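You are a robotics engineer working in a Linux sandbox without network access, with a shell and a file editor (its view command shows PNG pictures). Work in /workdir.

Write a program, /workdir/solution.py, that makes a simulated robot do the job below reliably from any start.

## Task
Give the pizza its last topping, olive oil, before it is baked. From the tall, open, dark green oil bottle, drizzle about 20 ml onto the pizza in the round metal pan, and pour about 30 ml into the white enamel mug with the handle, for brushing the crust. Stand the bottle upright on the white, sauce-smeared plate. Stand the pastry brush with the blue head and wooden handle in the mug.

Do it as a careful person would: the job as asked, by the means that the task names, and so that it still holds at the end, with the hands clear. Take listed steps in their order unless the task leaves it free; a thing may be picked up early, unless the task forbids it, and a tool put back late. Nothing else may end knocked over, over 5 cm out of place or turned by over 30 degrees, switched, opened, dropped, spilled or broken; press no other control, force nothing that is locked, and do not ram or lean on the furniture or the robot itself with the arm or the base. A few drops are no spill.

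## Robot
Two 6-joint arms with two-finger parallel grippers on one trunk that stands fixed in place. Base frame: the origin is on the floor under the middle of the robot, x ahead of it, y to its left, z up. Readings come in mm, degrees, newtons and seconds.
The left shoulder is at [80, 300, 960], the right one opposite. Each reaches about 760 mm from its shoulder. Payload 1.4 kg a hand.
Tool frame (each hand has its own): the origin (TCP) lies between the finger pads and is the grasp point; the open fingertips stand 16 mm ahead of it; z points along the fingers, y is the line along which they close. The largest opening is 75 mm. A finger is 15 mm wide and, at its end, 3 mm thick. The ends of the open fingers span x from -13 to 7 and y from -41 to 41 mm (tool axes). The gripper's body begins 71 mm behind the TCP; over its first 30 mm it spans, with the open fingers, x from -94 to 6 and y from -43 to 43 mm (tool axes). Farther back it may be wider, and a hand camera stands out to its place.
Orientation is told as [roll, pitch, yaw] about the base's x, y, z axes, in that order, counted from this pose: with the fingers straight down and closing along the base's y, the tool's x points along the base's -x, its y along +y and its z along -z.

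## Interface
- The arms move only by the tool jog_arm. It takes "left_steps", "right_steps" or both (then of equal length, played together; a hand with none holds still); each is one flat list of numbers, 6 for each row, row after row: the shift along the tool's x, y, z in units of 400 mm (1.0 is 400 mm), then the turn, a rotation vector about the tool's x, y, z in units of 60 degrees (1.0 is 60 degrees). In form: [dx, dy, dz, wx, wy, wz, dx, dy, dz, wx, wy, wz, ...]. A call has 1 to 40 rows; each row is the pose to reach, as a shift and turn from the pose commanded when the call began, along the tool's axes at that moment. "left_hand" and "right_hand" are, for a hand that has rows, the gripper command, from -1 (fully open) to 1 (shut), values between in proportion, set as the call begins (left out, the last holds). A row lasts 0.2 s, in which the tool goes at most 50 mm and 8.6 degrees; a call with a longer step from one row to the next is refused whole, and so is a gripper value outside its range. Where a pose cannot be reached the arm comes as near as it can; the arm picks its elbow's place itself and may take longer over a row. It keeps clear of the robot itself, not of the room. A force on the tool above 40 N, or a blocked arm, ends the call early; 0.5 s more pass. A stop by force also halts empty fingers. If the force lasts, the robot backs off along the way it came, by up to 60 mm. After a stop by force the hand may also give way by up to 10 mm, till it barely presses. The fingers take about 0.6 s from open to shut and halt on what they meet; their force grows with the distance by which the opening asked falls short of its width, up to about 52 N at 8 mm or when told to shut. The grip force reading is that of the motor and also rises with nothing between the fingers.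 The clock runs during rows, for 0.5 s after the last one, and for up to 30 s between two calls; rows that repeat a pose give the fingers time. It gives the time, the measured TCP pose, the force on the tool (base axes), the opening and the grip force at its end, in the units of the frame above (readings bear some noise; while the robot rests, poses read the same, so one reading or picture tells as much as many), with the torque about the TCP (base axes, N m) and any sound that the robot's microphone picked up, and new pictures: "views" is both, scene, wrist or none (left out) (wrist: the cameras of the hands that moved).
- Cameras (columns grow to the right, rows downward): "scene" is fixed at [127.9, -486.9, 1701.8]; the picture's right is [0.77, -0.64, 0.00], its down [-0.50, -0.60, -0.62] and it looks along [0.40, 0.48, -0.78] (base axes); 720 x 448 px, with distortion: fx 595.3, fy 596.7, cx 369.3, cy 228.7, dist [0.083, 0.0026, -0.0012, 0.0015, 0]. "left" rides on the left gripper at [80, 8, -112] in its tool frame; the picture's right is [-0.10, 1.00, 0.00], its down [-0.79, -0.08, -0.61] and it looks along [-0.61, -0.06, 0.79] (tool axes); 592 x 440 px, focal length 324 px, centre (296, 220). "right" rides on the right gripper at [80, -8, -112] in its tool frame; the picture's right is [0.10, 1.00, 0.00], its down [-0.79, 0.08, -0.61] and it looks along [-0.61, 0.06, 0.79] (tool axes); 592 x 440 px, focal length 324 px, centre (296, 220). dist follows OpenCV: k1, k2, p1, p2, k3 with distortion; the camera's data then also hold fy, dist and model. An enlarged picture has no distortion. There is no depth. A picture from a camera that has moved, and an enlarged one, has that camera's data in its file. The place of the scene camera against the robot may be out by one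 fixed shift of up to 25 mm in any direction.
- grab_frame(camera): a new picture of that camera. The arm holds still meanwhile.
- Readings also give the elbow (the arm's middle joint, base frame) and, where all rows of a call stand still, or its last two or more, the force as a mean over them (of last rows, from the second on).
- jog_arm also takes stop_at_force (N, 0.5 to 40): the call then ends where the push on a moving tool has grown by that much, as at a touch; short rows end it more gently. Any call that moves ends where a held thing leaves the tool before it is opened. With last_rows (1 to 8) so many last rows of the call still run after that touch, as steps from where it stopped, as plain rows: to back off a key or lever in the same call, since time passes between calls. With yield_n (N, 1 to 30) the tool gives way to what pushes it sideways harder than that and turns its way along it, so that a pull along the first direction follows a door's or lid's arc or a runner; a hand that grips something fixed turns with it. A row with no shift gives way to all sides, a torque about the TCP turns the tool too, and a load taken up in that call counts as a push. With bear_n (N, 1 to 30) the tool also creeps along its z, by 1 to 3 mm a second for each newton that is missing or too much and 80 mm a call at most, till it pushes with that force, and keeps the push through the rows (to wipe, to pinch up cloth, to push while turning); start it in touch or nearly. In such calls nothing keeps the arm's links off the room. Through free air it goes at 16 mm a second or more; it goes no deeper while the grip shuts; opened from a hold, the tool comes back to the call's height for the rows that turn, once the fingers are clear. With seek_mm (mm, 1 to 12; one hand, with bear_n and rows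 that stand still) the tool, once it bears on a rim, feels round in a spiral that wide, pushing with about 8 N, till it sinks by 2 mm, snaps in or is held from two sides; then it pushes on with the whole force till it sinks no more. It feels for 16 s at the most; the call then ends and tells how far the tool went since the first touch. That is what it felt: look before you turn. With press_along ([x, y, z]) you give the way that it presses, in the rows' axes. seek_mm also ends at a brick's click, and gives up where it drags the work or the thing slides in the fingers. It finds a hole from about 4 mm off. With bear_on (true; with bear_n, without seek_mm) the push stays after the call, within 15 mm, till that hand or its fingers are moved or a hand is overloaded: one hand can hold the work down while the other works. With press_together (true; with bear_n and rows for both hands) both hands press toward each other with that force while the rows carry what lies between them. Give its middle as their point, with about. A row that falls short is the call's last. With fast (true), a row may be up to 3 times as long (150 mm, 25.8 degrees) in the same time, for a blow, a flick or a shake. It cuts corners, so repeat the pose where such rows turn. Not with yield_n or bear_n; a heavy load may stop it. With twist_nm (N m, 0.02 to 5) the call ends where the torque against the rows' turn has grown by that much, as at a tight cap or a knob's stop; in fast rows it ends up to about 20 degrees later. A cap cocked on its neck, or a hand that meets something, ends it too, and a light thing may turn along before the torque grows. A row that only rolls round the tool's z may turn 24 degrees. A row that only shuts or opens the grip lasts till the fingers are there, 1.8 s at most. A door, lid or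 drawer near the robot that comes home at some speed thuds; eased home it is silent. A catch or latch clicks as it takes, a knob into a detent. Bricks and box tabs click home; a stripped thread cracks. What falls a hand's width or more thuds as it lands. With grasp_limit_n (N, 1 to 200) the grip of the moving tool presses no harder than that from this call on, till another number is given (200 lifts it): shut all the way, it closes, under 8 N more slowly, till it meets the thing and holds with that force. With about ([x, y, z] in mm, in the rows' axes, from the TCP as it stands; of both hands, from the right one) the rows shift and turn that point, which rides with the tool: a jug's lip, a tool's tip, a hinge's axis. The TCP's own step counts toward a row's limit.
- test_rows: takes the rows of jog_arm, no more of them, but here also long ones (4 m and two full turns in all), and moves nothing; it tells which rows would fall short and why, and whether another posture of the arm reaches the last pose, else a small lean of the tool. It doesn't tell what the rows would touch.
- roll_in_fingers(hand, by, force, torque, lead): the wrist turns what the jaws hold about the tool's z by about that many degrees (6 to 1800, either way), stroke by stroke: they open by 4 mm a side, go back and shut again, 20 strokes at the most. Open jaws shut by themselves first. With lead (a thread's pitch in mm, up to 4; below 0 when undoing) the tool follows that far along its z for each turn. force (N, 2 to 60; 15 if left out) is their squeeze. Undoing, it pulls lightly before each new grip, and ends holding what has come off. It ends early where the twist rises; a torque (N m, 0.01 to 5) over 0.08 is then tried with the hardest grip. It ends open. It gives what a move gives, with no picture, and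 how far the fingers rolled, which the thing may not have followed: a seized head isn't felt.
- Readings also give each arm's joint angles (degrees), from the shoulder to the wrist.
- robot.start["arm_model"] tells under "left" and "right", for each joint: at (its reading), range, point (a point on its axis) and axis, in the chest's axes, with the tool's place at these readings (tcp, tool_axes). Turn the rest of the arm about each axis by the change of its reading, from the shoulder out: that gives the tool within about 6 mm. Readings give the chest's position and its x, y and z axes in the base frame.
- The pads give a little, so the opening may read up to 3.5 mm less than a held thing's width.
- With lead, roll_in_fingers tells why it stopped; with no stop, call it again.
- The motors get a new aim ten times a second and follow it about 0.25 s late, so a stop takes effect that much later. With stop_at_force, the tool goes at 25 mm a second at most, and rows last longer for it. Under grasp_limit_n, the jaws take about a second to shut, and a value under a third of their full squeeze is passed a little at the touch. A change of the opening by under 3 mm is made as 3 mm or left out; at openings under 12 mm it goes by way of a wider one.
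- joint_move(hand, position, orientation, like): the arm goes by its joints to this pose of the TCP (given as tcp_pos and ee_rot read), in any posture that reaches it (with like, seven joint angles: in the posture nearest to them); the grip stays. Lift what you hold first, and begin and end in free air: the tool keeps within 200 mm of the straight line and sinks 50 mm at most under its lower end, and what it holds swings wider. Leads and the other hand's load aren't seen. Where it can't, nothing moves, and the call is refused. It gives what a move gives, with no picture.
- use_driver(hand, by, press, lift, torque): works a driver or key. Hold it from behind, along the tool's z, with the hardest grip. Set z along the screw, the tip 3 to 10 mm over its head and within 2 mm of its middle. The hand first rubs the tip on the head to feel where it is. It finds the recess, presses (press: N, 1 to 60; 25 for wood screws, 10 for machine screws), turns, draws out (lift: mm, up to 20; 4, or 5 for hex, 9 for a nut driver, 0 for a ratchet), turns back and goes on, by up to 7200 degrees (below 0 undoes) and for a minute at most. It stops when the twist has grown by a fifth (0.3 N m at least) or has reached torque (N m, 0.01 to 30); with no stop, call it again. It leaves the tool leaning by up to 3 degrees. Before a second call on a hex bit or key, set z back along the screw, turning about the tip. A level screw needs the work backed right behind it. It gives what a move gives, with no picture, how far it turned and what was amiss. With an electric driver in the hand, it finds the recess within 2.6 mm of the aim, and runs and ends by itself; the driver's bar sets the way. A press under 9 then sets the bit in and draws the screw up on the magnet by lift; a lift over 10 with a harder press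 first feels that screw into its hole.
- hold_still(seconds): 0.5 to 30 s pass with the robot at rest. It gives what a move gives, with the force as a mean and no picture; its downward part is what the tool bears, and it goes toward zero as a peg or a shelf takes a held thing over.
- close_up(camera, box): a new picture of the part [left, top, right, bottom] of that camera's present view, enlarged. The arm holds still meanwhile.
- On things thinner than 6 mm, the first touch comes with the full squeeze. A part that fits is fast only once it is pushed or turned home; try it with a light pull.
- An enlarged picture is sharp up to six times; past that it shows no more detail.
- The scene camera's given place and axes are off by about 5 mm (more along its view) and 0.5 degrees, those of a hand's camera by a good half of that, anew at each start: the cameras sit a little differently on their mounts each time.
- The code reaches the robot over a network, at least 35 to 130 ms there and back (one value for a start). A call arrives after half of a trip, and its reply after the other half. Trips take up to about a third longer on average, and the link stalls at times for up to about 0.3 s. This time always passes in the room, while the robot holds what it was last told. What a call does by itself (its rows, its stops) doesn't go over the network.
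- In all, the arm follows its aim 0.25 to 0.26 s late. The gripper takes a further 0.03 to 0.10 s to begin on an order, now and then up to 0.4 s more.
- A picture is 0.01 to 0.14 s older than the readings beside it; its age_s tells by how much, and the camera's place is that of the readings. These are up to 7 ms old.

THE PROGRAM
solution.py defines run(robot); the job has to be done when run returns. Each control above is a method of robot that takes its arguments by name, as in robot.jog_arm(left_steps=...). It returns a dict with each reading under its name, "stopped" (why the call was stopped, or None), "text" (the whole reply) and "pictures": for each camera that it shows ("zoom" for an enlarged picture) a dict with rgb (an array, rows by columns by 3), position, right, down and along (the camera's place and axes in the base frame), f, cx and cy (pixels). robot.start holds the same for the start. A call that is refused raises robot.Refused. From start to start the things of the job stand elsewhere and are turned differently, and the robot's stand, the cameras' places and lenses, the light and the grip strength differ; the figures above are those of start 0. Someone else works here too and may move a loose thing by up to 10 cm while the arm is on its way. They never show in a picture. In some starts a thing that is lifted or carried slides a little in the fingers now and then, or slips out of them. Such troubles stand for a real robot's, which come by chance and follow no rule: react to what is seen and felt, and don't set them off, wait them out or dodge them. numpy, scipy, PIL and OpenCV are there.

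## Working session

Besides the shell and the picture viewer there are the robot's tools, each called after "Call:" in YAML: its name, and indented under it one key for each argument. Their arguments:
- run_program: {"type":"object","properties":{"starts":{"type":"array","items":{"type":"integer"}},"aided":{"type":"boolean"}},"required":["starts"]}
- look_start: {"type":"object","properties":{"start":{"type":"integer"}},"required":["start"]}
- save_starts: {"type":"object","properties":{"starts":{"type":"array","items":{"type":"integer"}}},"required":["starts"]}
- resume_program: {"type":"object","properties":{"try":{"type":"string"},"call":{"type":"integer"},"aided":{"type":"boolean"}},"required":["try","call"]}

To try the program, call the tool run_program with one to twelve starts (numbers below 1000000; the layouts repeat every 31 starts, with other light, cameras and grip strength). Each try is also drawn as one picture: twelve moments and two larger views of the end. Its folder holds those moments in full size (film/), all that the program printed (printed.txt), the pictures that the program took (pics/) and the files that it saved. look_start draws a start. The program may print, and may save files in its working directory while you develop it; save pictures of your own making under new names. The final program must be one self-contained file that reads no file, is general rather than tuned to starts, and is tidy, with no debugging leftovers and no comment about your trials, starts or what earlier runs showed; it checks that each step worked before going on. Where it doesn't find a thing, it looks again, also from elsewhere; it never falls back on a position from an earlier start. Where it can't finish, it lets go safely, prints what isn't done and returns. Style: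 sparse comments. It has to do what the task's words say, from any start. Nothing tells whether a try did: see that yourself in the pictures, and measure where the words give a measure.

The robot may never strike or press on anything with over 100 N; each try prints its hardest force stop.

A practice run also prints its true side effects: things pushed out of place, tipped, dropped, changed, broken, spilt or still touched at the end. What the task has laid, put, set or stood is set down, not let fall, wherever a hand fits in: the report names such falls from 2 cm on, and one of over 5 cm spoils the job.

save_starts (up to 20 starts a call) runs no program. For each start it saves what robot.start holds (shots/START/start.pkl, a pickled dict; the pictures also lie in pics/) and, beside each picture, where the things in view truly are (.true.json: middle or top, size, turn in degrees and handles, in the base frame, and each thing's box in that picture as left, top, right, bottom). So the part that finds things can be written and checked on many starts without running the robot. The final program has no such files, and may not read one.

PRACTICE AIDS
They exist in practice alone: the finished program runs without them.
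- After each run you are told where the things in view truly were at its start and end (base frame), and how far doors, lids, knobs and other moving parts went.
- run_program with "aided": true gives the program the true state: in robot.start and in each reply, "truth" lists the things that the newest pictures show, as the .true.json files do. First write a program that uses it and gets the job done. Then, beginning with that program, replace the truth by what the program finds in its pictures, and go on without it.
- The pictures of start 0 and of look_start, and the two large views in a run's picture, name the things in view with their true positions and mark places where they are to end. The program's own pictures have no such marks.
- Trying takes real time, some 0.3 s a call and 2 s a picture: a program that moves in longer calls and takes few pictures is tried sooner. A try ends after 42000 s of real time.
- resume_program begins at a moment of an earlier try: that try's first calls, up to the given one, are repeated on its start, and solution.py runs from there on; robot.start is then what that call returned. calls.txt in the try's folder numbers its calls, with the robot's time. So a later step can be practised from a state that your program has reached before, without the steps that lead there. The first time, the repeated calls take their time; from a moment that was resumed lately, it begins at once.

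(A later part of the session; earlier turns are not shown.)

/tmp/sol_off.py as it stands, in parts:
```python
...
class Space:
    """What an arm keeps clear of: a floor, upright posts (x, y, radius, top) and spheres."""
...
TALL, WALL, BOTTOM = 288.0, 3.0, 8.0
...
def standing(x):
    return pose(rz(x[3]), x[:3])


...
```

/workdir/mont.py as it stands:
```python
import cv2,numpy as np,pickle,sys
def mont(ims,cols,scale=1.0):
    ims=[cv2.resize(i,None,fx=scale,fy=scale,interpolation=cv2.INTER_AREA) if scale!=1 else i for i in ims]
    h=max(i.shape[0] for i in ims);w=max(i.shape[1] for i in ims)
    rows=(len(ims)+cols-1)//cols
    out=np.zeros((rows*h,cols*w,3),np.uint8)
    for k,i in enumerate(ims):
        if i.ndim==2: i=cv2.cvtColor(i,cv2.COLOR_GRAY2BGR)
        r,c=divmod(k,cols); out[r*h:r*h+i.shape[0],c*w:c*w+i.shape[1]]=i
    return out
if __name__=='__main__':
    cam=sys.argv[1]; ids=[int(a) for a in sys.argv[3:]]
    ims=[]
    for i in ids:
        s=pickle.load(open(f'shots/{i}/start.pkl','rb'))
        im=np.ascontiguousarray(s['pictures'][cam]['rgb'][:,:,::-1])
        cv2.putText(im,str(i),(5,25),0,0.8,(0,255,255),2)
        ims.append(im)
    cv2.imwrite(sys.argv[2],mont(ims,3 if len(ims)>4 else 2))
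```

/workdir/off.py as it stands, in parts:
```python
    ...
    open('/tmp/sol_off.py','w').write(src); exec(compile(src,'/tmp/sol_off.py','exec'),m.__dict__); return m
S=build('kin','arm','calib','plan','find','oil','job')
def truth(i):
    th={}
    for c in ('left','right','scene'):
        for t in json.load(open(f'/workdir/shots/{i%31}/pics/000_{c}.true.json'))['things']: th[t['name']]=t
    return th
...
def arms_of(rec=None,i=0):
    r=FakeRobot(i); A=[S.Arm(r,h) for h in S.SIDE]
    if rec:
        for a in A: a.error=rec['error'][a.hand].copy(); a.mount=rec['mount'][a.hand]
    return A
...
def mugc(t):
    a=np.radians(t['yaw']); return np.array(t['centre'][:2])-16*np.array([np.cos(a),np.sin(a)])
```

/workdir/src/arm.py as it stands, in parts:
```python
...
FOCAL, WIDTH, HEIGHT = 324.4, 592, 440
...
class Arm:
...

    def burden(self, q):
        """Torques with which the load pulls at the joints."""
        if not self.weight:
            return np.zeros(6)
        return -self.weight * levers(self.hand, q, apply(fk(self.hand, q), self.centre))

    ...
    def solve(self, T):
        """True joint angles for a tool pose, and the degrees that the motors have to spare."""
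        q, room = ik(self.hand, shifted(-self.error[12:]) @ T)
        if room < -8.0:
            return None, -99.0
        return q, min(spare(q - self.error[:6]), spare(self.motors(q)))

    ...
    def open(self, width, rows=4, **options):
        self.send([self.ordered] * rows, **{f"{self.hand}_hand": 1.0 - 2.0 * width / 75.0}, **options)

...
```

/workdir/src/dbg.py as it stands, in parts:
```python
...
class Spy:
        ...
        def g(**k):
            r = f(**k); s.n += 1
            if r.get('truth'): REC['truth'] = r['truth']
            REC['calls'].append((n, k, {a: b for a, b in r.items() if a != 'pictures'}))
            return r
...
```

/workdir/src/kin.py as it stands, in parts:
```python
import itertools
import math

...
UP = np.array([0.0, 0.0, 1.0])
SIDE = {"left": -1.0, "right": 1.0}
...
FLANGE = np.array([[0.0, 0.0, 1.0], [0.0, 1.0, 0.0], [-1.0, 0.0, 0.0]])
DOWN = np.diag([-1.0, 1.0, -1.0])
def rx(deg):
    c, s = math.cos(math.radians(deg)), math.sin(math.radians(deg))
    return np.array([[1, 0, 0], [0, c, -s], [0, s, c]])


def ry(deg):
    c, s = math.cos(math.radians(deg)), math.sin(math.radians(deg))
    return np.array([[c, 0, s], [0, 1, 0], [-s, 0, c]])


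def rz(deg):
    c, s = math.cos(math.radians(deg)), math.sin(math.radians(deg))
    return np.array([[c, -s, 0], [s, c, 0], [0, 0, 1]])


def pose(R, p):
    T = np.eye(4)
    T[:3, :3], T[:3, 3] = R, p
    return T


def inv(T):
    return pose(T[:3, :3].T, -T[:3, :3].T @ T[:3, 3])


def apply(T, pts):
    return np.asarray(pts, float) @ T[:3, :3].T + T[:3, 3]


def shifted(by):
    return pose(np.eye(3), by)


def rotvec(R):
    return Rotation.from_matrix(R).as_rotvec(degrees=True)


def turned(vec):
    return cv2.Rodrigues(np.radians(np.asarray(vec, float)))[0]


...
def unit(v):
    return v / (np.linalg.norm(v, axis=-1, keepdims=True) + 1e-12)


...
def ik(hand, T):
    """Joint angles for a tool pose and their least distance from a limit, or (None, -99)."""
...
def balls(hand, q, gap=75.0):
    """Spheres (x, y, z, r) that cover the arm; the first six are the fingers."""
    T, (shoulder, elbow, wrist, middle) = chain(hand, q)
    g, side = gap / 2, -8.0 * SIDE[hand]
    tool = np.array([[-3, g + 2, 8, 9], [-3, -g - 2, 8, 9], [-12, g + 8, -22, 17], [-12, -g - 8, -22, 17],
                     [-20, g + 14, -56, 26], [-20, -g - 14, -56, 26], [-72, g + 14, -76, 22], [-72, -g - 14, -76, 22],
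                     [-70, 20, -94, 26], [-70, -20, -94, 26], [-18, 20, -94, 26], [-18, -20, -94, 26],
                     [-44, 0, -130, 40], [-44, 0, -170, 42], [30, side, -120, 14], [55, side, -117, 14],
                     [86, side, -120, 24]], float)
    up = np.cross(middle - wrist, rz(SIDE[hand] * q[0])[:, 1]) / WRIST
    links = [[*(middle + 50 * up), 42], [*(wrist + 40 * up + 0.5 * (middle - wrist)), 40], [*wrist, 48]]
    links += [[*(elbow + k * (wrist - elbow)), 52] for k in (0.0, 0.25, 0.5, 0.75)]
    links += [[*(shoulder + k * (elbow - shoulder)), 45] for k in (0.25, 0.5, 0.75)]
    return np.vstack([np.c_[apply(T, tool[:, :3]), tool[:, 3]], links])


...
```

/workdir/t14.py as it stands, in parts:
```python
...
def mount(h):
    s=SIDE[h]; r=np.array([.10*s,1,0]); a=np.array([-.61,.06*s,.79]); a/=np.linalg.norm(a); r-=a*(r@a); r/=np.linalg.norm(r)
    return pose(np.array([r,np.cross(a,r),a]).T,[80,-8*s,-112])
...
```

```bash
cd /workdir; sed -i 's/for k in (0.0, 0.25, 0.5, 0.75)\]/for k in (0.75, 0.5, 0.25, 0.0)]/' src/kin.py
cat > src/moves.py <<'E'


GRIP_HEIGHT, NECK_HEIGHT = 135.0, 255.0
BOTTLE_BALLS = np.array([[0, 0, z, 39] for z in (36, 75, 115, 155, 190)] + [[0, 0, 238, 16], [0, 0, 274, 16]], float)
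BRUSH_BALLS = np.array([[u, 0, 0, 18 if u > 40 else 12] for u in range(-92, 100, 22)], float)
BRUSH_GAP = 44.0


@contextlib.contextmanager
def holding(arm, inside, shape, weight, centre=0.0):
    """Plan as if the arm held a thing whose pose in the tool's frame is inside."""
    before = arm.weight, arm.centre, arm.held
    arm.hold(inside, shape, weight, centre)
    try:
        yield
    finally:
        arm.weight, arm.centre, arm.held = before


def ease(space, poses, enough=-99.0):
    """How comfortably the arm passes these tool poses: 1 is ample, under 0 is impossible."""
    least, before = 9.0, None
    for T in poses:
        q, room = space.arm.solve(T)
        least = min(least, room / 12.0)
        if least > max(0.0, enough):
            least = min(least, (space.room(q) - 2.0) / 25.0, (84.0 - abs(q[4] - 90.0)) / 15.0)
        if least <= max(0.0, enough) or (before is not None and abs(q - before).max() > 60.0):
            return -1.0
        before = q
    return least


def choose(options):
    """The best of (cost, rate, result), where rate(enough) gives the ease; as (worth, result) or None."""
    best = None
    for cost, rate, result in sorted(options, key=lambda option: option[0]):
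        enough = best[0] + cost if best else 0.0
        if enough >= 1.0:
            break
        value = min(1.0, rate(enough))
        if value > max(0.0, enough):
            best = (value - cost, result)
    return best


def side_grip(pitch):
    return pose(ry(pitch) @ FLANGE, [0.0, 0.0, GRIP_HEIGHT])


def way_in(stand, grip, back):
    """Tool poses from above and behind a bottle to its grip; stand's x is the way of approach."""
    return [stand @ shifted(by) @ grip for by in ([-back, 0, 70.0], [-62.0, 0, 5.0], [-30.0, 0, 0], [0, 0, 0])]


def grasp_options(space, B, grip):
    for quarter, back in itertools.product(range(4), (100.0, 66.0)):
        poses = way_in(B @ standing([0, 0, 0, 90.0 * quarter]), grip, back)
        yield (100.0 - back) / 150.0, functools.partial(ease, space, poses), (poses, quarter)


def landing_options(space, spot, inside, way, slack):
    """Ways to stand the held bottle near the spot; way is the direction of approach in the bottle's frame."""
    outward = unit((spot - [60.0, -300.0 * SIDE[space.arm.hand], 0.0]) * [1, 1, 0])
    ahead = math.degrees(math.atan2(outward[1], outward[0]))
    grip = standing([0, 0, 0, -way]) @ inv(inside)
    for short, turn, back in itertools.product(np.arange(0.0, slack + 1.0, 4.0), range(-70, 71, 10), (100.0, 66.0)):
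        stand = standing([*(spot - short * outward), ahead + turn])
        out = way_in(stand, grip, back)
        down = [stand @ shifted([-0.4 * rise, 0.0, rise]) @ grip for rise in (90.0, 40.0)] + [shifted(12.0 * UP) @ out[-1], out[-1]]

        def rate(enough, down=down, out=out):
            with holding(space.arm, inside, np.zeros((0, 4)), 0.0):
                value = ease(space, out, enough)
            return min(value, ease(space, down[:2], enough), max(0.0, space.arm.solve(down[-1])[1]) / 12.0) if value > 0 else value

        yield short / 40.0 + abs(turn) / 400.0 + (100.0 - back) / 200.0, rate, (down, out)


class Tipping:
    """Poses of a bottle that tips toward heading, with its lip over the spot at the tilt where oil starts."""

    def __init__(self, spot, heading, spin, onset):
        self.spot, self.heading, self.spin, self.onset = np.array(spot, float), heading, spin, onset

    def turn(self, tilt):
        return rz(self.heading) @ ry(tilt) @ rz(self.spin)

    def at(self, tilt):
        pivot = self.spot + 12.0 * UP - self.turn(self.onset) @ UP * (TALL - GRIP_HEIGHT)
        raised = 105.0 * max(0.0, 1.0 - (tilt / (self.onset - 6.0)) ** 2)
        return pose(self.turn(tilt), pivot + raised * UP - self.turn(tilt) @ UP * GRIP_HEIGHT)


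def tipping_options(space, spots, inside, way, onset, sweep):
    """spots are (cost, point of the lip); sweep lists the level shifts that the lip goes through."""
    for (cost, spot), heading, side, skew in itertools.product(spots, range(0, 360, 12), (-90.0, 90.0), (0.0, -15.0, 15.0)):
        tip = Tipping(spot, heading, side + skew - way, onset)

        def rate(enough, tip=tip):
            poses = [tip.at(tilt) @ inv(inside) for tilt in (onset + 7.0, onset - 6.0, 0.75 * onset, 0.5 * onset, 0.25 * onset, 0.0)]
            value = ease(space, poses, enough)
            for by in sweep:
                value = min(value, ease(space, [shifted(by) @ poses[0], shifted(by) @ poses[2]], enough)) if value > 0 else value
            return value

        yield cost + abs(skew) / 100.0, rate, tip


def neck_options(space, B, goal):
    """Ways to carry the standing bottle by its neck, just off the table, from B to goal."""
    turn = rotvec(B[:3, :3].T @ goal[:3, :3])
    for heading, pitch in itertools.product(range(0, 360, 15), (75.0, 60.0, 45.0, 30.0)):
        grip = pose(rz(heading) @ ry(pitch) @ FLANGE, NECK_HEIGHT * UP)
        carry = [pose(B[:3, :3] @ turned(turn * t), B[:3, 3] * (1 - t) + goal[:3, 3] * t) @ grip for t in np.linspace(0, 1, 5)]
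        off = shifted([0.0, 0.0, -75.0])
        poses = [carry[0] @ off, *carry, carry[-1] @ off]
        yield (75.0 - pitch) / 200.0, functools.partial(ease, space, poses), poses


def brush_grip(flip, lean, roll):
    """The tool's pose in the brush's frame, with the fingertips at the table."""
    R = rx(roll) @ ry(lean) @ rz(flip) @ DOWN
    tips = np.array([[-9.0, 0.0, 16.0], [4.0, 0.0, 16.0]]) @ R.T
    return pose(R, np.array([-58.0, 0.0, -6.0]) - tips[tips[:, 2].argmin()] + 8.0 * abs(math.sin(math.radians(roll))) * UP)


def mug_way(mug, heading):
    """Brush poses on the way into the mug, the last one leaning on its rim."""
    R = rz(heading) @ ry(90.0 - 35.0)
    out = rz(heading)[:, 0]
    return [pose(R, mug + side * out + rise * UP - 103.0 * R[:, 0]) for side, rise in ((0.0, 135.0), (2.0, 95.0), (21.0, 9.0))]


def mug_options(space, mug, inside):
    for heading in range(0, 360, 10):
        poses = [K @ inv(inside) for K in mug_way(mug, heading)]
        poses.append(shifted(25.0 * UP) @ poses[-1] @ shifted([0.0, 0.0, -60.0]))
        yield 0.0, functools.partial(ease, space, poses), (poses, heading)


def viewpoints(space, target, wish, hidden=(), rows=(60.0, 120.0), columns=170.0, seed=0):
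    """Joint angles from which the camera sees the target, best first by the cost wish(way to the eye, distance)."""
    arm, random, count = space.arm, np.random.default_rng(seed), 5000
    heading, rise = random.uniform(0.0, 2.0 * math.pi, count), np.radians(random.uniform(5.0, 85.0, count))
    ways = np.c_[np.cos(rise) * np.cos(heading), np.cos(rise) * np.sin(heading), np.sin(rise)]
    far = random.uniform(210.0, 620.0, count)
    pixels = np.c_[random.uniform(-columns, columns, count), random.uniform(*rows, count) - HEIGHT / 2, np.full(count, FOCAL)]
    cost, hidden = wish(ways, far), np.reshape(hidden, (-1, 4))
    along = np.clip(ways @ (hidden[:, :3] - target).T, 0.0, far[:, None])
    clear = np.linalg.norm(target + along[..., None] * ways[:, None] - hidden[:, :3], axis=2) > hidden[:, 3]
    frame = lambda ahead, up: np.array([ahead, unit(np.cross(up, ahead)), np.cross(ahead, unit(np.cross(up, ahead)))]).T
    for k in np.argsort(cost):
        if cost[k] > 50.0 or not clear[k].all():
            continue
        seen = frame(arm.mount[:3, :3] @ unit(pixels[k]), np.array([-1.0, 0.0, 0.0]))
        for roll in (0.0, -30.0, 30.0, -60.0, 60.0):
            R = frame(-ways[k], UP) @ rx(roll) @ seen.T
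            T = pose(R, target + far[k] * ways[k] - R @ arm.mount[:3, 3])
            if ik(arm.hand, T)[1] > -3.0:
                q, room = arm.solve(T)
                if room > 3.0 and abs(q[4] - 90.0) < 72.0 and space.room(q) > 28.0:
                    yield q
                    break
E
python - <<'E'
s=open('/workdir/src/kin.py').read()
s=s.replace("import itertools\n","import contextlib\nimport functools\nimport itertools\n")
open('/workdir/src/kin.py','w').write(s)
s=open('/workdir/src/arm.py').read()
s=s.replace('''    def burden(self, q):''','''    def hold(self, inside, shape, weight, centre):
        self.weight, self.centre = weight, apply(inside, centre * UP)
        self.held = np.c_[apply(inside, shape[:, :3]), shape[:, 3]]

    def burden(self, q):''')
open('/workdir/src/arm.py','w').write(s)
s=open('/workdir/off.py').read()
s=s.replace("'find','oil','job'","'find','moves','oil','job'")
open('/workdir/off.py','w').write(s)
E
cat > t22.py <<'E'
from off import *
def world(i):
    th=truth(i); g=lambda n:np.array([*th[n]['centre'][:2],740.])
    return dict(pan=g('pizza pan'),plate=g('side plate'),mug=np.r_[mugc(th['enamel mug']),740],B=S.standing([*g('olive oil bottle'),th['olive oil bottle']['yaw']]),K=S.standing([*g('pastry brush')+[0,0,6],th['pastry brush']['yaw']]))
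def posts(w): return [[*w['pan'][:2],185,786],[*w['plate'][:2],101,760],[*w['mug'][:2],46,820],[*w['mug'][:2],78,810]]
if __name__=='__main__':
  A=arms_of()
  for i in range(31):
    w=world(i); a=A[i!=26]; t=time.time(); o=[]
    low=S.Space(a,740+38,posts(w))
    for pitch in (10,16,22):
        grip=S.side_grip(pitch); r=S.choose(S.grasp_options(low,w['B'],grip))
        with S.holding(a,S.inv(grip),S.BOTTLE_BALLS[1:],8.5,110):
            l=S.choose(S.landing_options(low,w['plate']+9*S.UP,S.inv(grip),0,28))
        o.append(f"{pitch}: g{r[0] if r else -9:5.2f} l{l[0] if l else -9:5.2f} s{np.linalg.norm((l[1][0][-1][:3,3]-w['plate'])[:2]) if l else 0:2.0f}")
    grip=S.side_grip(16)
    with S.holding(a,S.inv(grip),S.BOTTLE_BALLS,8.5,110):
        out=S.unit((w['pan']-[60,-300*S.SIDE[a.hand],0])*[1,1,0])
        p=S.choose(S.tipping_options(low,[(d/150+(z-125)/100,w['pan']-d*out+z*S.UP) for d in (0,25,50) for z in (125,145)],S.inv(grip),0,84,[45*S.rz(k)[:,0] for k in (0,90,180,270)]))
        m=S.choose(S.tipping_options(low,[((z-125)/100,w['mug']+z*S.UP) for z in (125,145,165)],S.inv(grip),0,86,[]))
    f=lambda p,c:f"{p[0]:.2f} {np.linalg.norm((p[1].spot-c)[:2]):.0f} z{p[1].spot[2]-740:.0f} h{p[1].heading} s{p[1].spin:.0f}" if p else None
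    print(i,' | '.join(o),'| pan',f(p,w['pan']),'| mug',f(m,w['mug']),'t%.0f'%(time.time()-t))
E
python t22.py
```

```text
0 10: g 0.29 l 0.65 s 0 | 16: g 0.86 l 1.00 s 0 | 22: g 1.00 l 1.00 s 0 | pan 0.48 25 z145 h84 s-75 | mug 0.45 0 z165 h84 s-75 t1
1 10: g 0.29 l 0.65 s 0 | 16: g 0.86 l 1.00 s 0 | 22: g 1.00 l 1.00 s 0 | pan None | mug 0.45 0 z165 h96 s-75 t1
2 10: g 0.29 l 0.65 s 0 | 16: g 0.86 l 0.83 s 4 | 22: g 1.00 l 0.50 s20 | pan 0.32 50 z145 h96 s-75 | mug 0.45 0 z165 h96 s-75 t1
3 10: g 0.21 l 0.65 s 0 | 16: g 0.46 l 1.00 s 0 | 22: g 0.65 l 1.00 s 0 | pan 0.48 25 z145 h84 s-75 | mug 0.45 0 z165 h108 s-75 t1
4 10: g 0.29 l 0.65 s 0 | 16: g 0.86 l 1.00 s 0 | 22: g 1.00 l 1.00 s 0 | pan 0.48 25 z145 h84 s-75 | mug 0.45 0 z165 h96 s-75 t1
5 10: g-9.00 l 0.65 s 0 | 16: g 0.07 l 1.00 s 0 | 22: g 0.45 l 1.00 s 0 | pan 0.32 50 z145 h72 s-75 | mug 0.45 0 z165 h96 s-75 t1
6 10: g 0.29 l 0.65 s 0 | 16: g 0.86 l 1.00 s 0 | 22: g 1.00 l 1.00 s 0 | pan 0.48 25 z145 h84 s-75 | mug 0.45 0 z165 h84 s-75 t1
7 10: g 0.29 l 0.65 s 0 | 16: g 0.76 l 1.00 s 0 | 22: g 1.00 l 1.00 s 0 | pan 0.48 25 z145 h84 s-75 | mug 0.45 0 z165 h96 s-75 t1
8 10: g 0.29 l 0.25 s16 | 16: g 0.86 l 0.16 s28 | 22: g 1.00 l-9.00 s 0 | pan 0.06 50 z145 h96 s-90 | mug 0.45 0 z165 h96 s-75 t1
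9 10: g 0.06 l 0.65 s 0 | 16: g 0.44 l 1.00 s 0 | 22: g 1.00 l 1.00 s 0 | pan 0.65 0 z145 h84 s-75 | mug 0.45 0 z165 h96 s-75 t1
10 10: g 0.29 l 0.65 s 0 | 16: g 0.86 l 1.00 s 0 | 22: g 1.00 l 1.00 s 0 | pan 0.65 0 z145 h96 s-75 | mug 0.45 0 z165 h96 s-75 t1
11 10: g 0.29 l 0.65 s 0 | 16: g 0.86 l 1.00 s 0 | 22: g 1.00 l 1.00 s 0 | pan 0.32 50 z145 h84 s-75 | mug 0.45 0 z165 h96 s-75 t1
12 10: g 0.29 l 0.65 s 0 | 16: g 0.86 l 1.00 s 0 | 22: g 1.00 l 1.00 s 0 | pan 0.48 25 z145 h84 s-75 | mug 0.45 0 z165 h84 s-75 t1
13 10: g 0.29 l 0.65 s 0 | 16: g 0.86 l 1.00 s 0 | 22: g 1.00 l 0.70 s12 | pan -0.17 50 z145 h312 s90 | mug 0.45 0 z165 h72 s-75 t1
14 10: g 0.29 l 0.65 s 0 | 16: g 0.86 l 1.00 s 0 | 22: g 1.00 l 1.00 s 0 | pan 0.48 25 z145 h84 s-75 | mug 0.45 0 z165 h84 s-75 t1
15 10: g-9.00 l 0.65 s 0 | 16: g 0.06 l 1.00 s 0 | 22: g 0.32 l 1.00 s 0 | pan 0.65 0 z145 h96 s-75 | mug 0.45 0 z165 h108 s-75 t1
16 10: g 0.29 l 0.65 s 0 | 16: g 0.86 l 1.00 s 0 | 22: g 1.00 l 1.00 s 0 | pan 0.06 50 z145 h96 s-90 | mug 0.45 0 z165 h96 s-75 t1
17 10: g 0.29 l 0.65 s 0 | 16: g 0.86 l 1.00 s 0 | 22: g 1.00 l 1.00 s 0 | pan 0.48 25 z145 h84 s-75 | mug 0.45 0 z165 h96 s-75 t1
18 10: g 0.06 l 0.65 s 0 | 16: g 0.68 l 1.00 s 0 | 22: g 1.00 l 1.00 s 0 | pan 0.65 0 z145 h84 s-75 | mug 0.45 0 z165 h96 s-75 t1
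19 10: g 0.29 l 0.65 s 0 | 16: g 0.86 l 1.00 s 0 | 22: g 1.00 l 1.00 s 0 | pan 0.48 25 z145 h84 s-75 | mug 0.45 0 z165 h96 s-75 t1
20 10: g-9.00 l 0.65 s 0 | 16: g-9.00 l 1.00 s 0 | 22: g-0.10 l 1.00 s 0 | pan 0.48 25 z145 h84 s-75 | mug 0.45 0 z165 h96 s-75 t1
21 10: g 0.29 l 0.65 s 0 | 16: g 0.71 l 1.00 s 0 | 22: g 1.00 l 1.00 s 0 | pan 0.48 25 z145 h84 s-75 | mug 0.45 0 z165 h108 s-75 t1
22 10: g 0.29 l 0.65 s 0 | 16: g 0.86 l 1.00 s 0 | 22: g 1.00 l 1.00 s 0 | pan 0.65 0 z145 h84 s-75 | mug 0.45 0 z165 h96 s-75 t1
23 10: g 0.29 l 0.65 s 0 | 16: g 0.86 l 0.80 s 8 | 22: g 0.95 l 0.50 s20 | pan None | mug 0.45 0 z165 h96 s-75 t1
24 10: g-9.00 l 0.65 s 0 | 16: g-9.00 l 1.00 s 0 | 22: g-9.00 l 1.00 s 0 | pan 0.65 0 z145 h96 s-75 | mug 0.45 0 z165 h108 s-75 t1
25 10: g 0.06 l 0.65 s 0 | 16: g 0.67 l 1.00 s 0 | 22: g 1.00 l 1.00 s 0 | pan 0.32 50 z145 h108 s-75 | mug 0.45 0 z165 h96 s-75 t1
26 10: g 0.29 l 0.65 s 0 | 16: g 0.76 l 1.00 s 0 | 22: g 1.00 l 1.00 s 0 | pan 0.16 0 z145 h144 s-75 | mug 0.13 0 z145 h288 s75 t1
27 10: g 0.29 l 0.65 s 0 | 16: g 0.86 l 1.00 s 0 | 22: g 1.00 l 1.00 s 0 | pan 0.65 0 z145 h84 s-75 | mug 0.45 0 z165 h96 s-75 t1
28 10: g 0.29 l 0.65 s 0 | 16: g 0.86 l 1.00 s 0 | 22: g 1.00 l 1.00 s 0 | pan 0.32 50 z145 h84 s-75 | mug 0.45 0 z165 h108 s-75 t1
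29 10: g-9.00 l 0.65 s 0 | 16: g-9.00 l 1.00 s 0 | 22: g-9.00 l 1.00 s 0 | pan 0.65 0 z145 h84 s-75 | mug 0.35 0 z165 h84 s-75 t1
30 10: g 0.29 l 0.65 s 0 | 16: g 0.86 l 1.00 s 0 | 22: g 1.00 l 1.00 s 0 | pan 0.06 50 z145 h96 s-90 | mug 0.45 0 z165 h96 s-75 t1
```

```bash
cd /workdir; ls; wc -l src/*; cat mk.sh; cat src/kin.py
```

```text
ba.py
dev.py
lst.py
mk.sh
mm.py
mont.py
off.py
pics
runs
shots
solution.py
src
start0
t0.py
t1.py
t10.py
t11.py
t12.py
t13.py
t14.py
t15.py
t16.py
t17.py
t18.py
t19.py
t2.py
t20.py
t21.py
t22.py
t3.py
t4.py
t5.py
t6.py
t7.py
t8.py
t9.py
v
  181 src/arm.py
  114 src/calib.py
   37 src/dbg.py
  277 src/find.py
  149 src/kin.py
  164 src/moves.py
   77 src/plan.py
   32 src/x1.py
   33 src/x2.py
   35 src/x3.py
   48 src/x4.py
   40 src/xarm.py
   36 src/xlib.py
   20 src/xplan.py
 1243 total
#!/bin/bash
cd /workdir/src; cat "$@" > ../solution.py; python -c "import ast;ast.parse(open('/workdir/solution.py').read())"; wc -l ../solution.py
import contextlib
import functools
import itertools
import math

import cv2
import numpy as np
from scipy.optimize import least_squares
from scipy.spatial.transform import Rotation

UP = np.array([0.0, 0.0, 1.0])
SIDE = {"left": -1.0, "right": 1.0}
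LIMITS = np.array([[-146, 171], [-86, 116], [19, 173], [-87, 87], [6, 174], [-117, 117]], float)
UPPER, FORE, WRIST = 264.0, (245.0, 60.0), 74.0
HAND = np.array([44.0, 0.0, 166.3])
FLANGE = np.array([[0.0, 0.0, 1.0], [0.0, 1.0, 0.0], [-1.0, 0.0, 0.0]])
DOWN = np.diag([-1.0, 1.0, -1.0])


def rx(deg):
    c, s = math.cos(math.radians(deg)), math.sin(math.radians(deg))
    return np.array([[1, 0, 0], [0, c, -s], [0, s, c]])


def ry(deg):
    c, s = math.cos(math.radians(deg)), math.sin(math.radians(deg))
    return np.array([[c, 0, s], [0, 1, 0], [-s, 0, c]])


def rz(deg):
    c, s = math.cos(math.radians(deg)), math.sin(math.radians(deg))
    return np.array([[c, -s, 0], [s, c, 0], [0, 0, 1]])


def pose(R, p):
    T = np.eye(4)
    T[:3, :3], T[:3, 3] = R, p
    return T


def inv(T):
    return pose(T[:3, :3].T, -T[:3, :3].T @ T[:3, 3])


def apply(T, pts):
    return np.asarray(pts, float) @ T[:3, :3].T + T[:3, 3]


def shifted(by):
    return pose(np.eye(3), by)


def rotvec(R):
    return Rotation.from_matrix(R).as_rotvec(degrees=True)


def turned(vec):
    return cv2.Rodrigues(np.radians(np.asarray(vec, float)))[0]


def angle(A, B):
    return math.degrees(math.acos(min(1.0, max(-1.0, ((A[:3, :3] * B[:3, :3]).sum() - 1.0) / 2.0))))


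def unit(v):
    return v / (np.linalg.norm(v, axis=-1, keepdims=True) + 1e-12)


def between(a, b, step):
    count = int(abs(b - a).max() / step) + 1
    return a + np.outer(np.arange(1, count + 1) / count, b - a)


def wrap(deg):
    return (deg + 180.0) % 360.0 - 180.0


def chain(hand, q):
    """The tool's pose and the points shoulder, elbow, wrist, wrist's middle."""
    s = SIDE[hand]
    R = rz(s * q[0])
    shoulder = np.array([60.0, -300.0 * s, 960.0]) + 20.0 * R[:, 0]
    elbow = shoulder + UPPER * (R @ ry(q[1]))[:, 2]
    wrist = elbow + R @ ry(q[1] + q[2] - 90) @ [FORE[0], 0.0, FORE[1]]
    R = R @ ry(q[1] + q[2] - 90 + q[3])
    middle = wrist + WRIST * R[:, 0]
    R = R @ rz(s * (90 - q[4])) @ rx(s * q[5]) @ FLANGE
    return pose(R, middle + R @ HAND), np.array([shoulder, elbow, wrist, middle])


def fk(hand, q):
    return chain(hand, q)[0]


def ik(hand, T):
    """Joint angles for a tool pose and their least distance from a limit, or (None, -99)."""
    s = SIDE[hand]
    R = T[:3, :3]
    w = T[:3, 3] - R @ HAND - [60.0, -300.0 * s, 960.0]
    yaw = math.degrees(math.atan2(w[1], w[0]))
    z = rz(-yaw) @ R[:, 2]
    pitch = math.atan2(-z[2], z[0])
    if pitch < -math.pi / 2:
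        pitch += 2 * math.pi
    swing = math.degrees(math.asin(min(1.0, max(-1.0, z[1]))))
    r = math.hypot(w[0], w[1]) - 20.0 - WRIST * math.cos(pitch)
    h = w[2] + WRIST * math.sin(pitch)
    d, fore = math.hypot(r, h), math.hypot(*FORE)
    if not 30.0 < d < UPPER + fore:
        return None, -99.0
    lean = math.degrees(math.atan2(r, h) - math.acos((UPPER**2 + d * d - fore**2) / (2 * UPPER * d)))
    inner = math.degrees(math.acos((UPPER**2 + fore**2 - d * d) / (2 * UPPER * fore)))
    bend = 180.0 - inner + math.degrees(math.atan2(FORE[1], FORE[0]))
    pitch = math.degrees(pitch)
    M = (rz(yaw) @ ry(pitch) @ rz(swing)).T @ R @ FLANGE.T
    roll = math.degrees(math.atan2(M[2, 1], M[1, 1]))
    q = np.array([s * yaw, lean, bend, pitch - (lean + bend - 90), 90 - s * swing, s * roll])
    return q, spare(q)


def spare(q):
    return min((q - LIMITS[:, 0]).min(), (LIMITS[:, 1] - q).min())


def balls(hand, q, gap=75.0):
    """Spheres (x, y, z, r) that cover the arm; the first six are the fingers."""
    T, (shoulder, elbow, wrist, middle) = chain(hand, q)
    g, side = gap / 2, -8.0 * SIDE[hand]
    tool = np.array([[-3, g + 2, 8, 9], [-3, -g - 2, 8, 9], [-12, g + 8, -22, 17], [-12, -g - 8, -22, 17],
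                     [-20, g + 14, -56, 26], [-20, -g - 14, -56, 26], [-72, g + 14, -76, 22], [-72, -g - 14, -76, 22],
                     [-70, 20, -94, 26], [-70, -20, -94, 26], [-18, 20, -94, 26], [-18, -20, -94, 26],
                     [-44, 0, -130, 40], [-44, 0, -170, 42], [30, side, -120, 14], [55, side, -117, 14],
                     [86, side, -120, 24]], float)
    up = np.cross(middle - wrist, rz(SIDE[hand] * q[0])[:, 1]) / WRIST
    links = [[*(middle + 50 * up), 42], [*(wrist + 40 * up + 0.5 * (middle - wrist)), 40], [*wrist, 48]]
    links += [[*(elbow + k * (wrist - elbow)), 52] for k in (0.75, 0.5, 0.25, 0.0)]
    links += [[*(shoulder + k * (elbow - shoulder)), 45] for k in (0.25, 0.5, 0.75)]
    return np.vstack([np.c_[apply(T, tool[:, :3]), tool[:, 3]], links])


def levers(hand, q, point):
    """How far the point (base frame) rises for a turn of each joint, in m per radian."""
    s = SIDE[hand]
    T, (shoulder, elbow, wrist, middle) = chain(hand, q)
    across = rz(s * q[0])[:, 1]
    up = np.cross(middle - wrist, across) / WRIST
    axes = np.array([s * UP, across, across, across, -s * up, s * T[:3, 2]])
    on = np.array([shoulder, shoulder, elbow, wrist, middle, middle])
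    return np.cross(axes, point - on)[:, 2] / 1000.0
```

```bash
cd /workdir; cat src/arm.py
```

```text
FRICTION = np.array([0.15, 0.55, 0.5, 0.45, 0.4, 0.3])
STIFFNESS = np.array([80.0, 80.0, 80.0, 13.0, 14.0, 14.0])
FLEX = np.array([0.0, 0.03, 0.03, 0.5, 0.5, 0.5])
FOCAL, WIDTH, HEIGHT = 324.4, 592, 440
FINGERS = np.array([[45, 340], [190, 160], [228, 160], [228, 300], [365, 300], [365, 160], [400, 160],
                    [560, 320], [592, 440], [0, 440]], float)


class Failure(Exception):
    pass


def sample(image, uv):
    flat = uv.reshape(-1, 1, 2).astype(np.float32)
    parts = [cv2.remap(image, flat[i:i + 30000], None, cv2.INTER_LINEAR) for i in range(0, len(flat), 30000)]
    return np.concatenate(parts).reshape(uv.shape[:-1] + image.shape[2:])


class View:
    """A hand camera's picture with its corrected pose T."""

    def __init__(self, arm, picture):
        self.arm, self.q = arm, arm.read.copy()
        self.rgb, self.f = np.asarray(picture["rgb"]), float(picture["f"])
        self.centre = np.array([picture["cx"], picture["cy"]], float) - 0.5
        u, _, v = np.linalg.svd(np.array([picture["right"], picture["down"], picture["along"]], float).T)
        self.told = pose(u @ v, picture["position"])
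        self.T = arm.camera(self.q, self.told, arm.error)
        self.log = np.log(self.rgb.astype(np.float32) + 12.0)
        self.fields, self.free = {}, np.zeros(self.rgb.shape[:2], np.float32)
        self.free[3:-3, 3:-3] = 1.0
        outline = (FINGERS - [WIDTH / 2, HEIGHT / 2]) * self.f / FOCAL + self.centre
        cv2.fillPoly(self.free, [outline.astype(np.int32)], 0.0)

    def project(self, points):
        c = apply(inv(self.T), points)
        return np.where(c[..., 2:] > 20.0, c[..., :2] / np.maximum(c[..., 2:], 20.0) * self.f + self.centre, -9999.0)


class Arm:
    """Moves one soft arm along true joint angles, making up for offsets, friction and load."""

    def __init__(self, robot, hand):
        self.robot, self.hand = robot, hand
        self.take(robot.start)
        self.sent, self.ordered = self.told, self.read.copy()
        # Six joint offsets, the camera's turn and shift on its mount, the shift of the arm's base.
        self.error = np.zeros(15)
        self.weight, self.centre, self.held = 0.0, np.zeros(3), np.zeros((0, 4))
        self.lead, self.trim = np.zeros(6), np.zeros(6)
        self.aim = self.joints()
        self.mount = inv(self.told) @ View(self, robot.start["pictures"][hand]).told

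    def take(self, reply):
        get = lambda name: np.array(reply[f"{self.hand}_{name}"], float)
        self.told = pose(Rotation.from_euler("xyz", get("ee_rot"), degrees=True).as_matrix() @ DOWN, get("tcp_pos"))
        self.read, self.gap, self.clock = np.delete(get("joint angles"), 2), float(get("finger_gap")), reply["clock"]

    def hold(self, inside, shape, weight, centre):
        self.weight, self.centre = weight, apply(inside, centre * UP)
        self.held = np.c_[apply(inside, shape[:, :3]), shape[:, 3]]

    def burden(self, q):
        """Torques with which the load pulls at the joints."""
        if not self.weight:
            return np.zeros(6)
        return -self.weight * levers(self.hand, q, apply(fk(self.hand, q), self.centre))

    def offsets(self, q, error):
        own = -9.0 * levers(self.hand, q, apply(fk(self.hand, q), [-44.0, 0.0, -120.0]))
        return error[:6] + FLEX * (own * [0, 3, 2, 1, 1, 1] + self.burden(q))

    def correction(self, q, error):
        return shifted(error[12:]) @ fk(self.hand, q + self.offsets(q, error)) @ inv(fk(self.hand, q))

    def camera(self, q, told, error):
        return self.correction(q, error) @ told @ pose(turned(error[6:9]), error[9:12])

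    def joints(self):
        return self.read + self.offsets(self.read, self.error)

    def tool(self):
        return self.correction(self.read, self.error) @ self.told

    def pose_at(self, q):
        return shifted(self.error[12:]) @ fk(self.hand, q)

    def motors(self, q):
        return q - self.offsets(q, self.error) - np.degrees(self.burden(q) / STIFFNESS)

    def solve(self, T):
        """True joint angles for a tool pose, and the degrees that the motors have to spare."""
        q, room = ik(self.hand, shifted(-self.error[12:]) @ T)
        if room < -8.0:
            return None, -99.0
        return q, min(spare(q - self.error[:6]), spare(self.motors(q)))

    def spheres(self, q, gap=None):
        own = balls(self.hand, q, self.gap if gap is None else gap)
        both = np.vstack([np.c_[apply(fk(self.hand, q), self.held[:, :3]), self.held[:, 3]], own]) if len(self.held) else own
        return both + [*self.error[12:], 0.0]

    def send(self, orders, **options):
        poses = [fk(self.hand, np.clip(q, LIMITS[:, 0], LIMITS[:, 1])) for q in orders]
        steps = []
        for T in poses:
            D = inv(self.sent) @ T
            steps += [*(D[:3, 3] / 400.0), *(rotvec(D[:3, :3]) / 60.0)]
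        reply = self.robot.jog_arm(**{f"{self.hand}_steps": [float(v) for v in steps]}, **options)
        self.take(reply)
        self.sent, self.ordered = poses[-1], orders[-1]
        if reply["stopped"]:
            self.anchor()
            raise Failure(f"the {self.hand} arm was stopped: {reply['stopped']}")

    def anchor(self):
        """Make the commanded pose known again after a stop."""
        self.aim, self.lead, self.trim = self.joints(), np.zeros(6), np.zeros(6)
        self.ordered = np.clip(self.motors(self.aim), LIMITS[:, 0], LIMITS[:, 1])
        self.sent = fk(self.hand, self.ordered)
        angles = Rotation.from_matrix(self.sent[:3, :3] @ DOWN).as_euler("xyz", degrees=True)
        self.take(self.robot.joint_move(hand=self.hand, position=self.sent[:3, 3].tolist(), orientation=angles.tolist(),
                                        like=np.insert(self.ordered, 2, 0.0).tolist()))

    def follow(self, path, speed=1.0, ease=3, rest=0):
        """Go through the joint waypoints; at speed 1 a row is 30 mm or 5 degrees."""
        dense = np.array([self.aim] + [q for a, b in zip([self.aim, *path], path) for q in between(a, b, 2.0)])
        poses = [fk(self.hand, q) for q in dense]
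        cost = [max(np.linalg.norm(b[:3, 3] - a[:3, 3]) / 30.0, angle(a, b) / 5.0) for a, b in zip(poses, poses[1:])]
        time = np.r_[0.0, np.cumsum(np.maximum(cost, abs(np.diff(dense, axis=0)).max(1) / 7.0 + 1e-9))] / speed
        stops = np.linspace(0.0, time[-1], int(time[-1]) + 2)[1:]
        rows = np.array([np.interp(stops, time, column) for column in dense.T]).T
        for part in np.array_split(rows, len(rows) // (40 - ease - rest) + 1):
            orders = [self.ordered] * (ease - 1)
            for q in part:
                self.lead = np.clip(self.lead + 3.0 * (q - self.aim), -FRICTION, FRICTION)
                self.trim = self.trim * math.exp(-abs(q - self.aim).max() / 40.0)
                self.aim = q
                orders.append(self.motors(q) + self.lead + self.trim)
            orders += [orders[-1]] * (ease - 1 + rest)
            self.send([np.mean(orders[i:i + ease], axis=0) for i in range(len(orders) - ease + 1)])

    def line(self, start, end):
        """Joint waypoints on a straight line between two tool poses, or None."""
        turn = rotvec(start[:3, :3].T @ end[:3, :3])
        count = int(max(np.linalg.norm(end[:3, 3] - start[:3, 3]) / 20.0, np.linalg.norm(turn) / 8.0)) + 1
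        path = [self.solve(pose(start[:3, :3] @ turned(turn * t), start[:3, 3] * (1 - t) + end[:3, 3] * t))
                for t in np.arange(1, count + 1) / count]
        return [q for q, _ in path] if min(room for _, room in path) >= 0.0 else None

    def glide(self, T, **options):
        path = self.line(self.pose_at(self.aim), T)
        if path is None:
            raise Failure(f"the {self.hand} arm cannot reach {T[:3, 3].round()}")
        self.follow(path, **options)

    def miss(self):
        return self.pose_at(self.aim)[:3, 3] - self.tool()[:3, 3]

    def settle(self, within=1.5, tries=4):
        for _ in range(tries):
            off = self.aim - self.joints()
            if np.linalg.norm(self.miss()) < within and abs(off).max() < within / 2.0:
                break
            self.trim = np.clip(self.trim + 0.9 * off * (abs(off) > 0.08), -4.0, 4.0)
            self.follow([self.aim], ease=2)

    def open(self, width, rows=4, **options):
        self.send([self.ordered] * rows, **{f"{self.hand}_hand": 1.0 - 2.0 * width / 75.0}, **options)

    def look(self, point=None, zoom=1.0):
        if zoom <= 1.0:
            return View(self, self.robot.grab_frame(camera=self.hand)["pictures"][self.hand])
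        c = apply(inv(self.camera(self.read, self.told @ self.mount, self.error)), point)
        size = np.array([WIDTH, HEIGHT])
        half = np.round(size / 2.0 / zoom)
        middle = np.clip(np.round(c[:2] / c[2] * FOCAL + size / 2.0), half, size - half)
        box = [int(v) for v in (*(middle - half), *(middle + half))]
        return View(self, self.robot.close_up(camera=self.hand, box=box)["pictures"]["zoom"])
```

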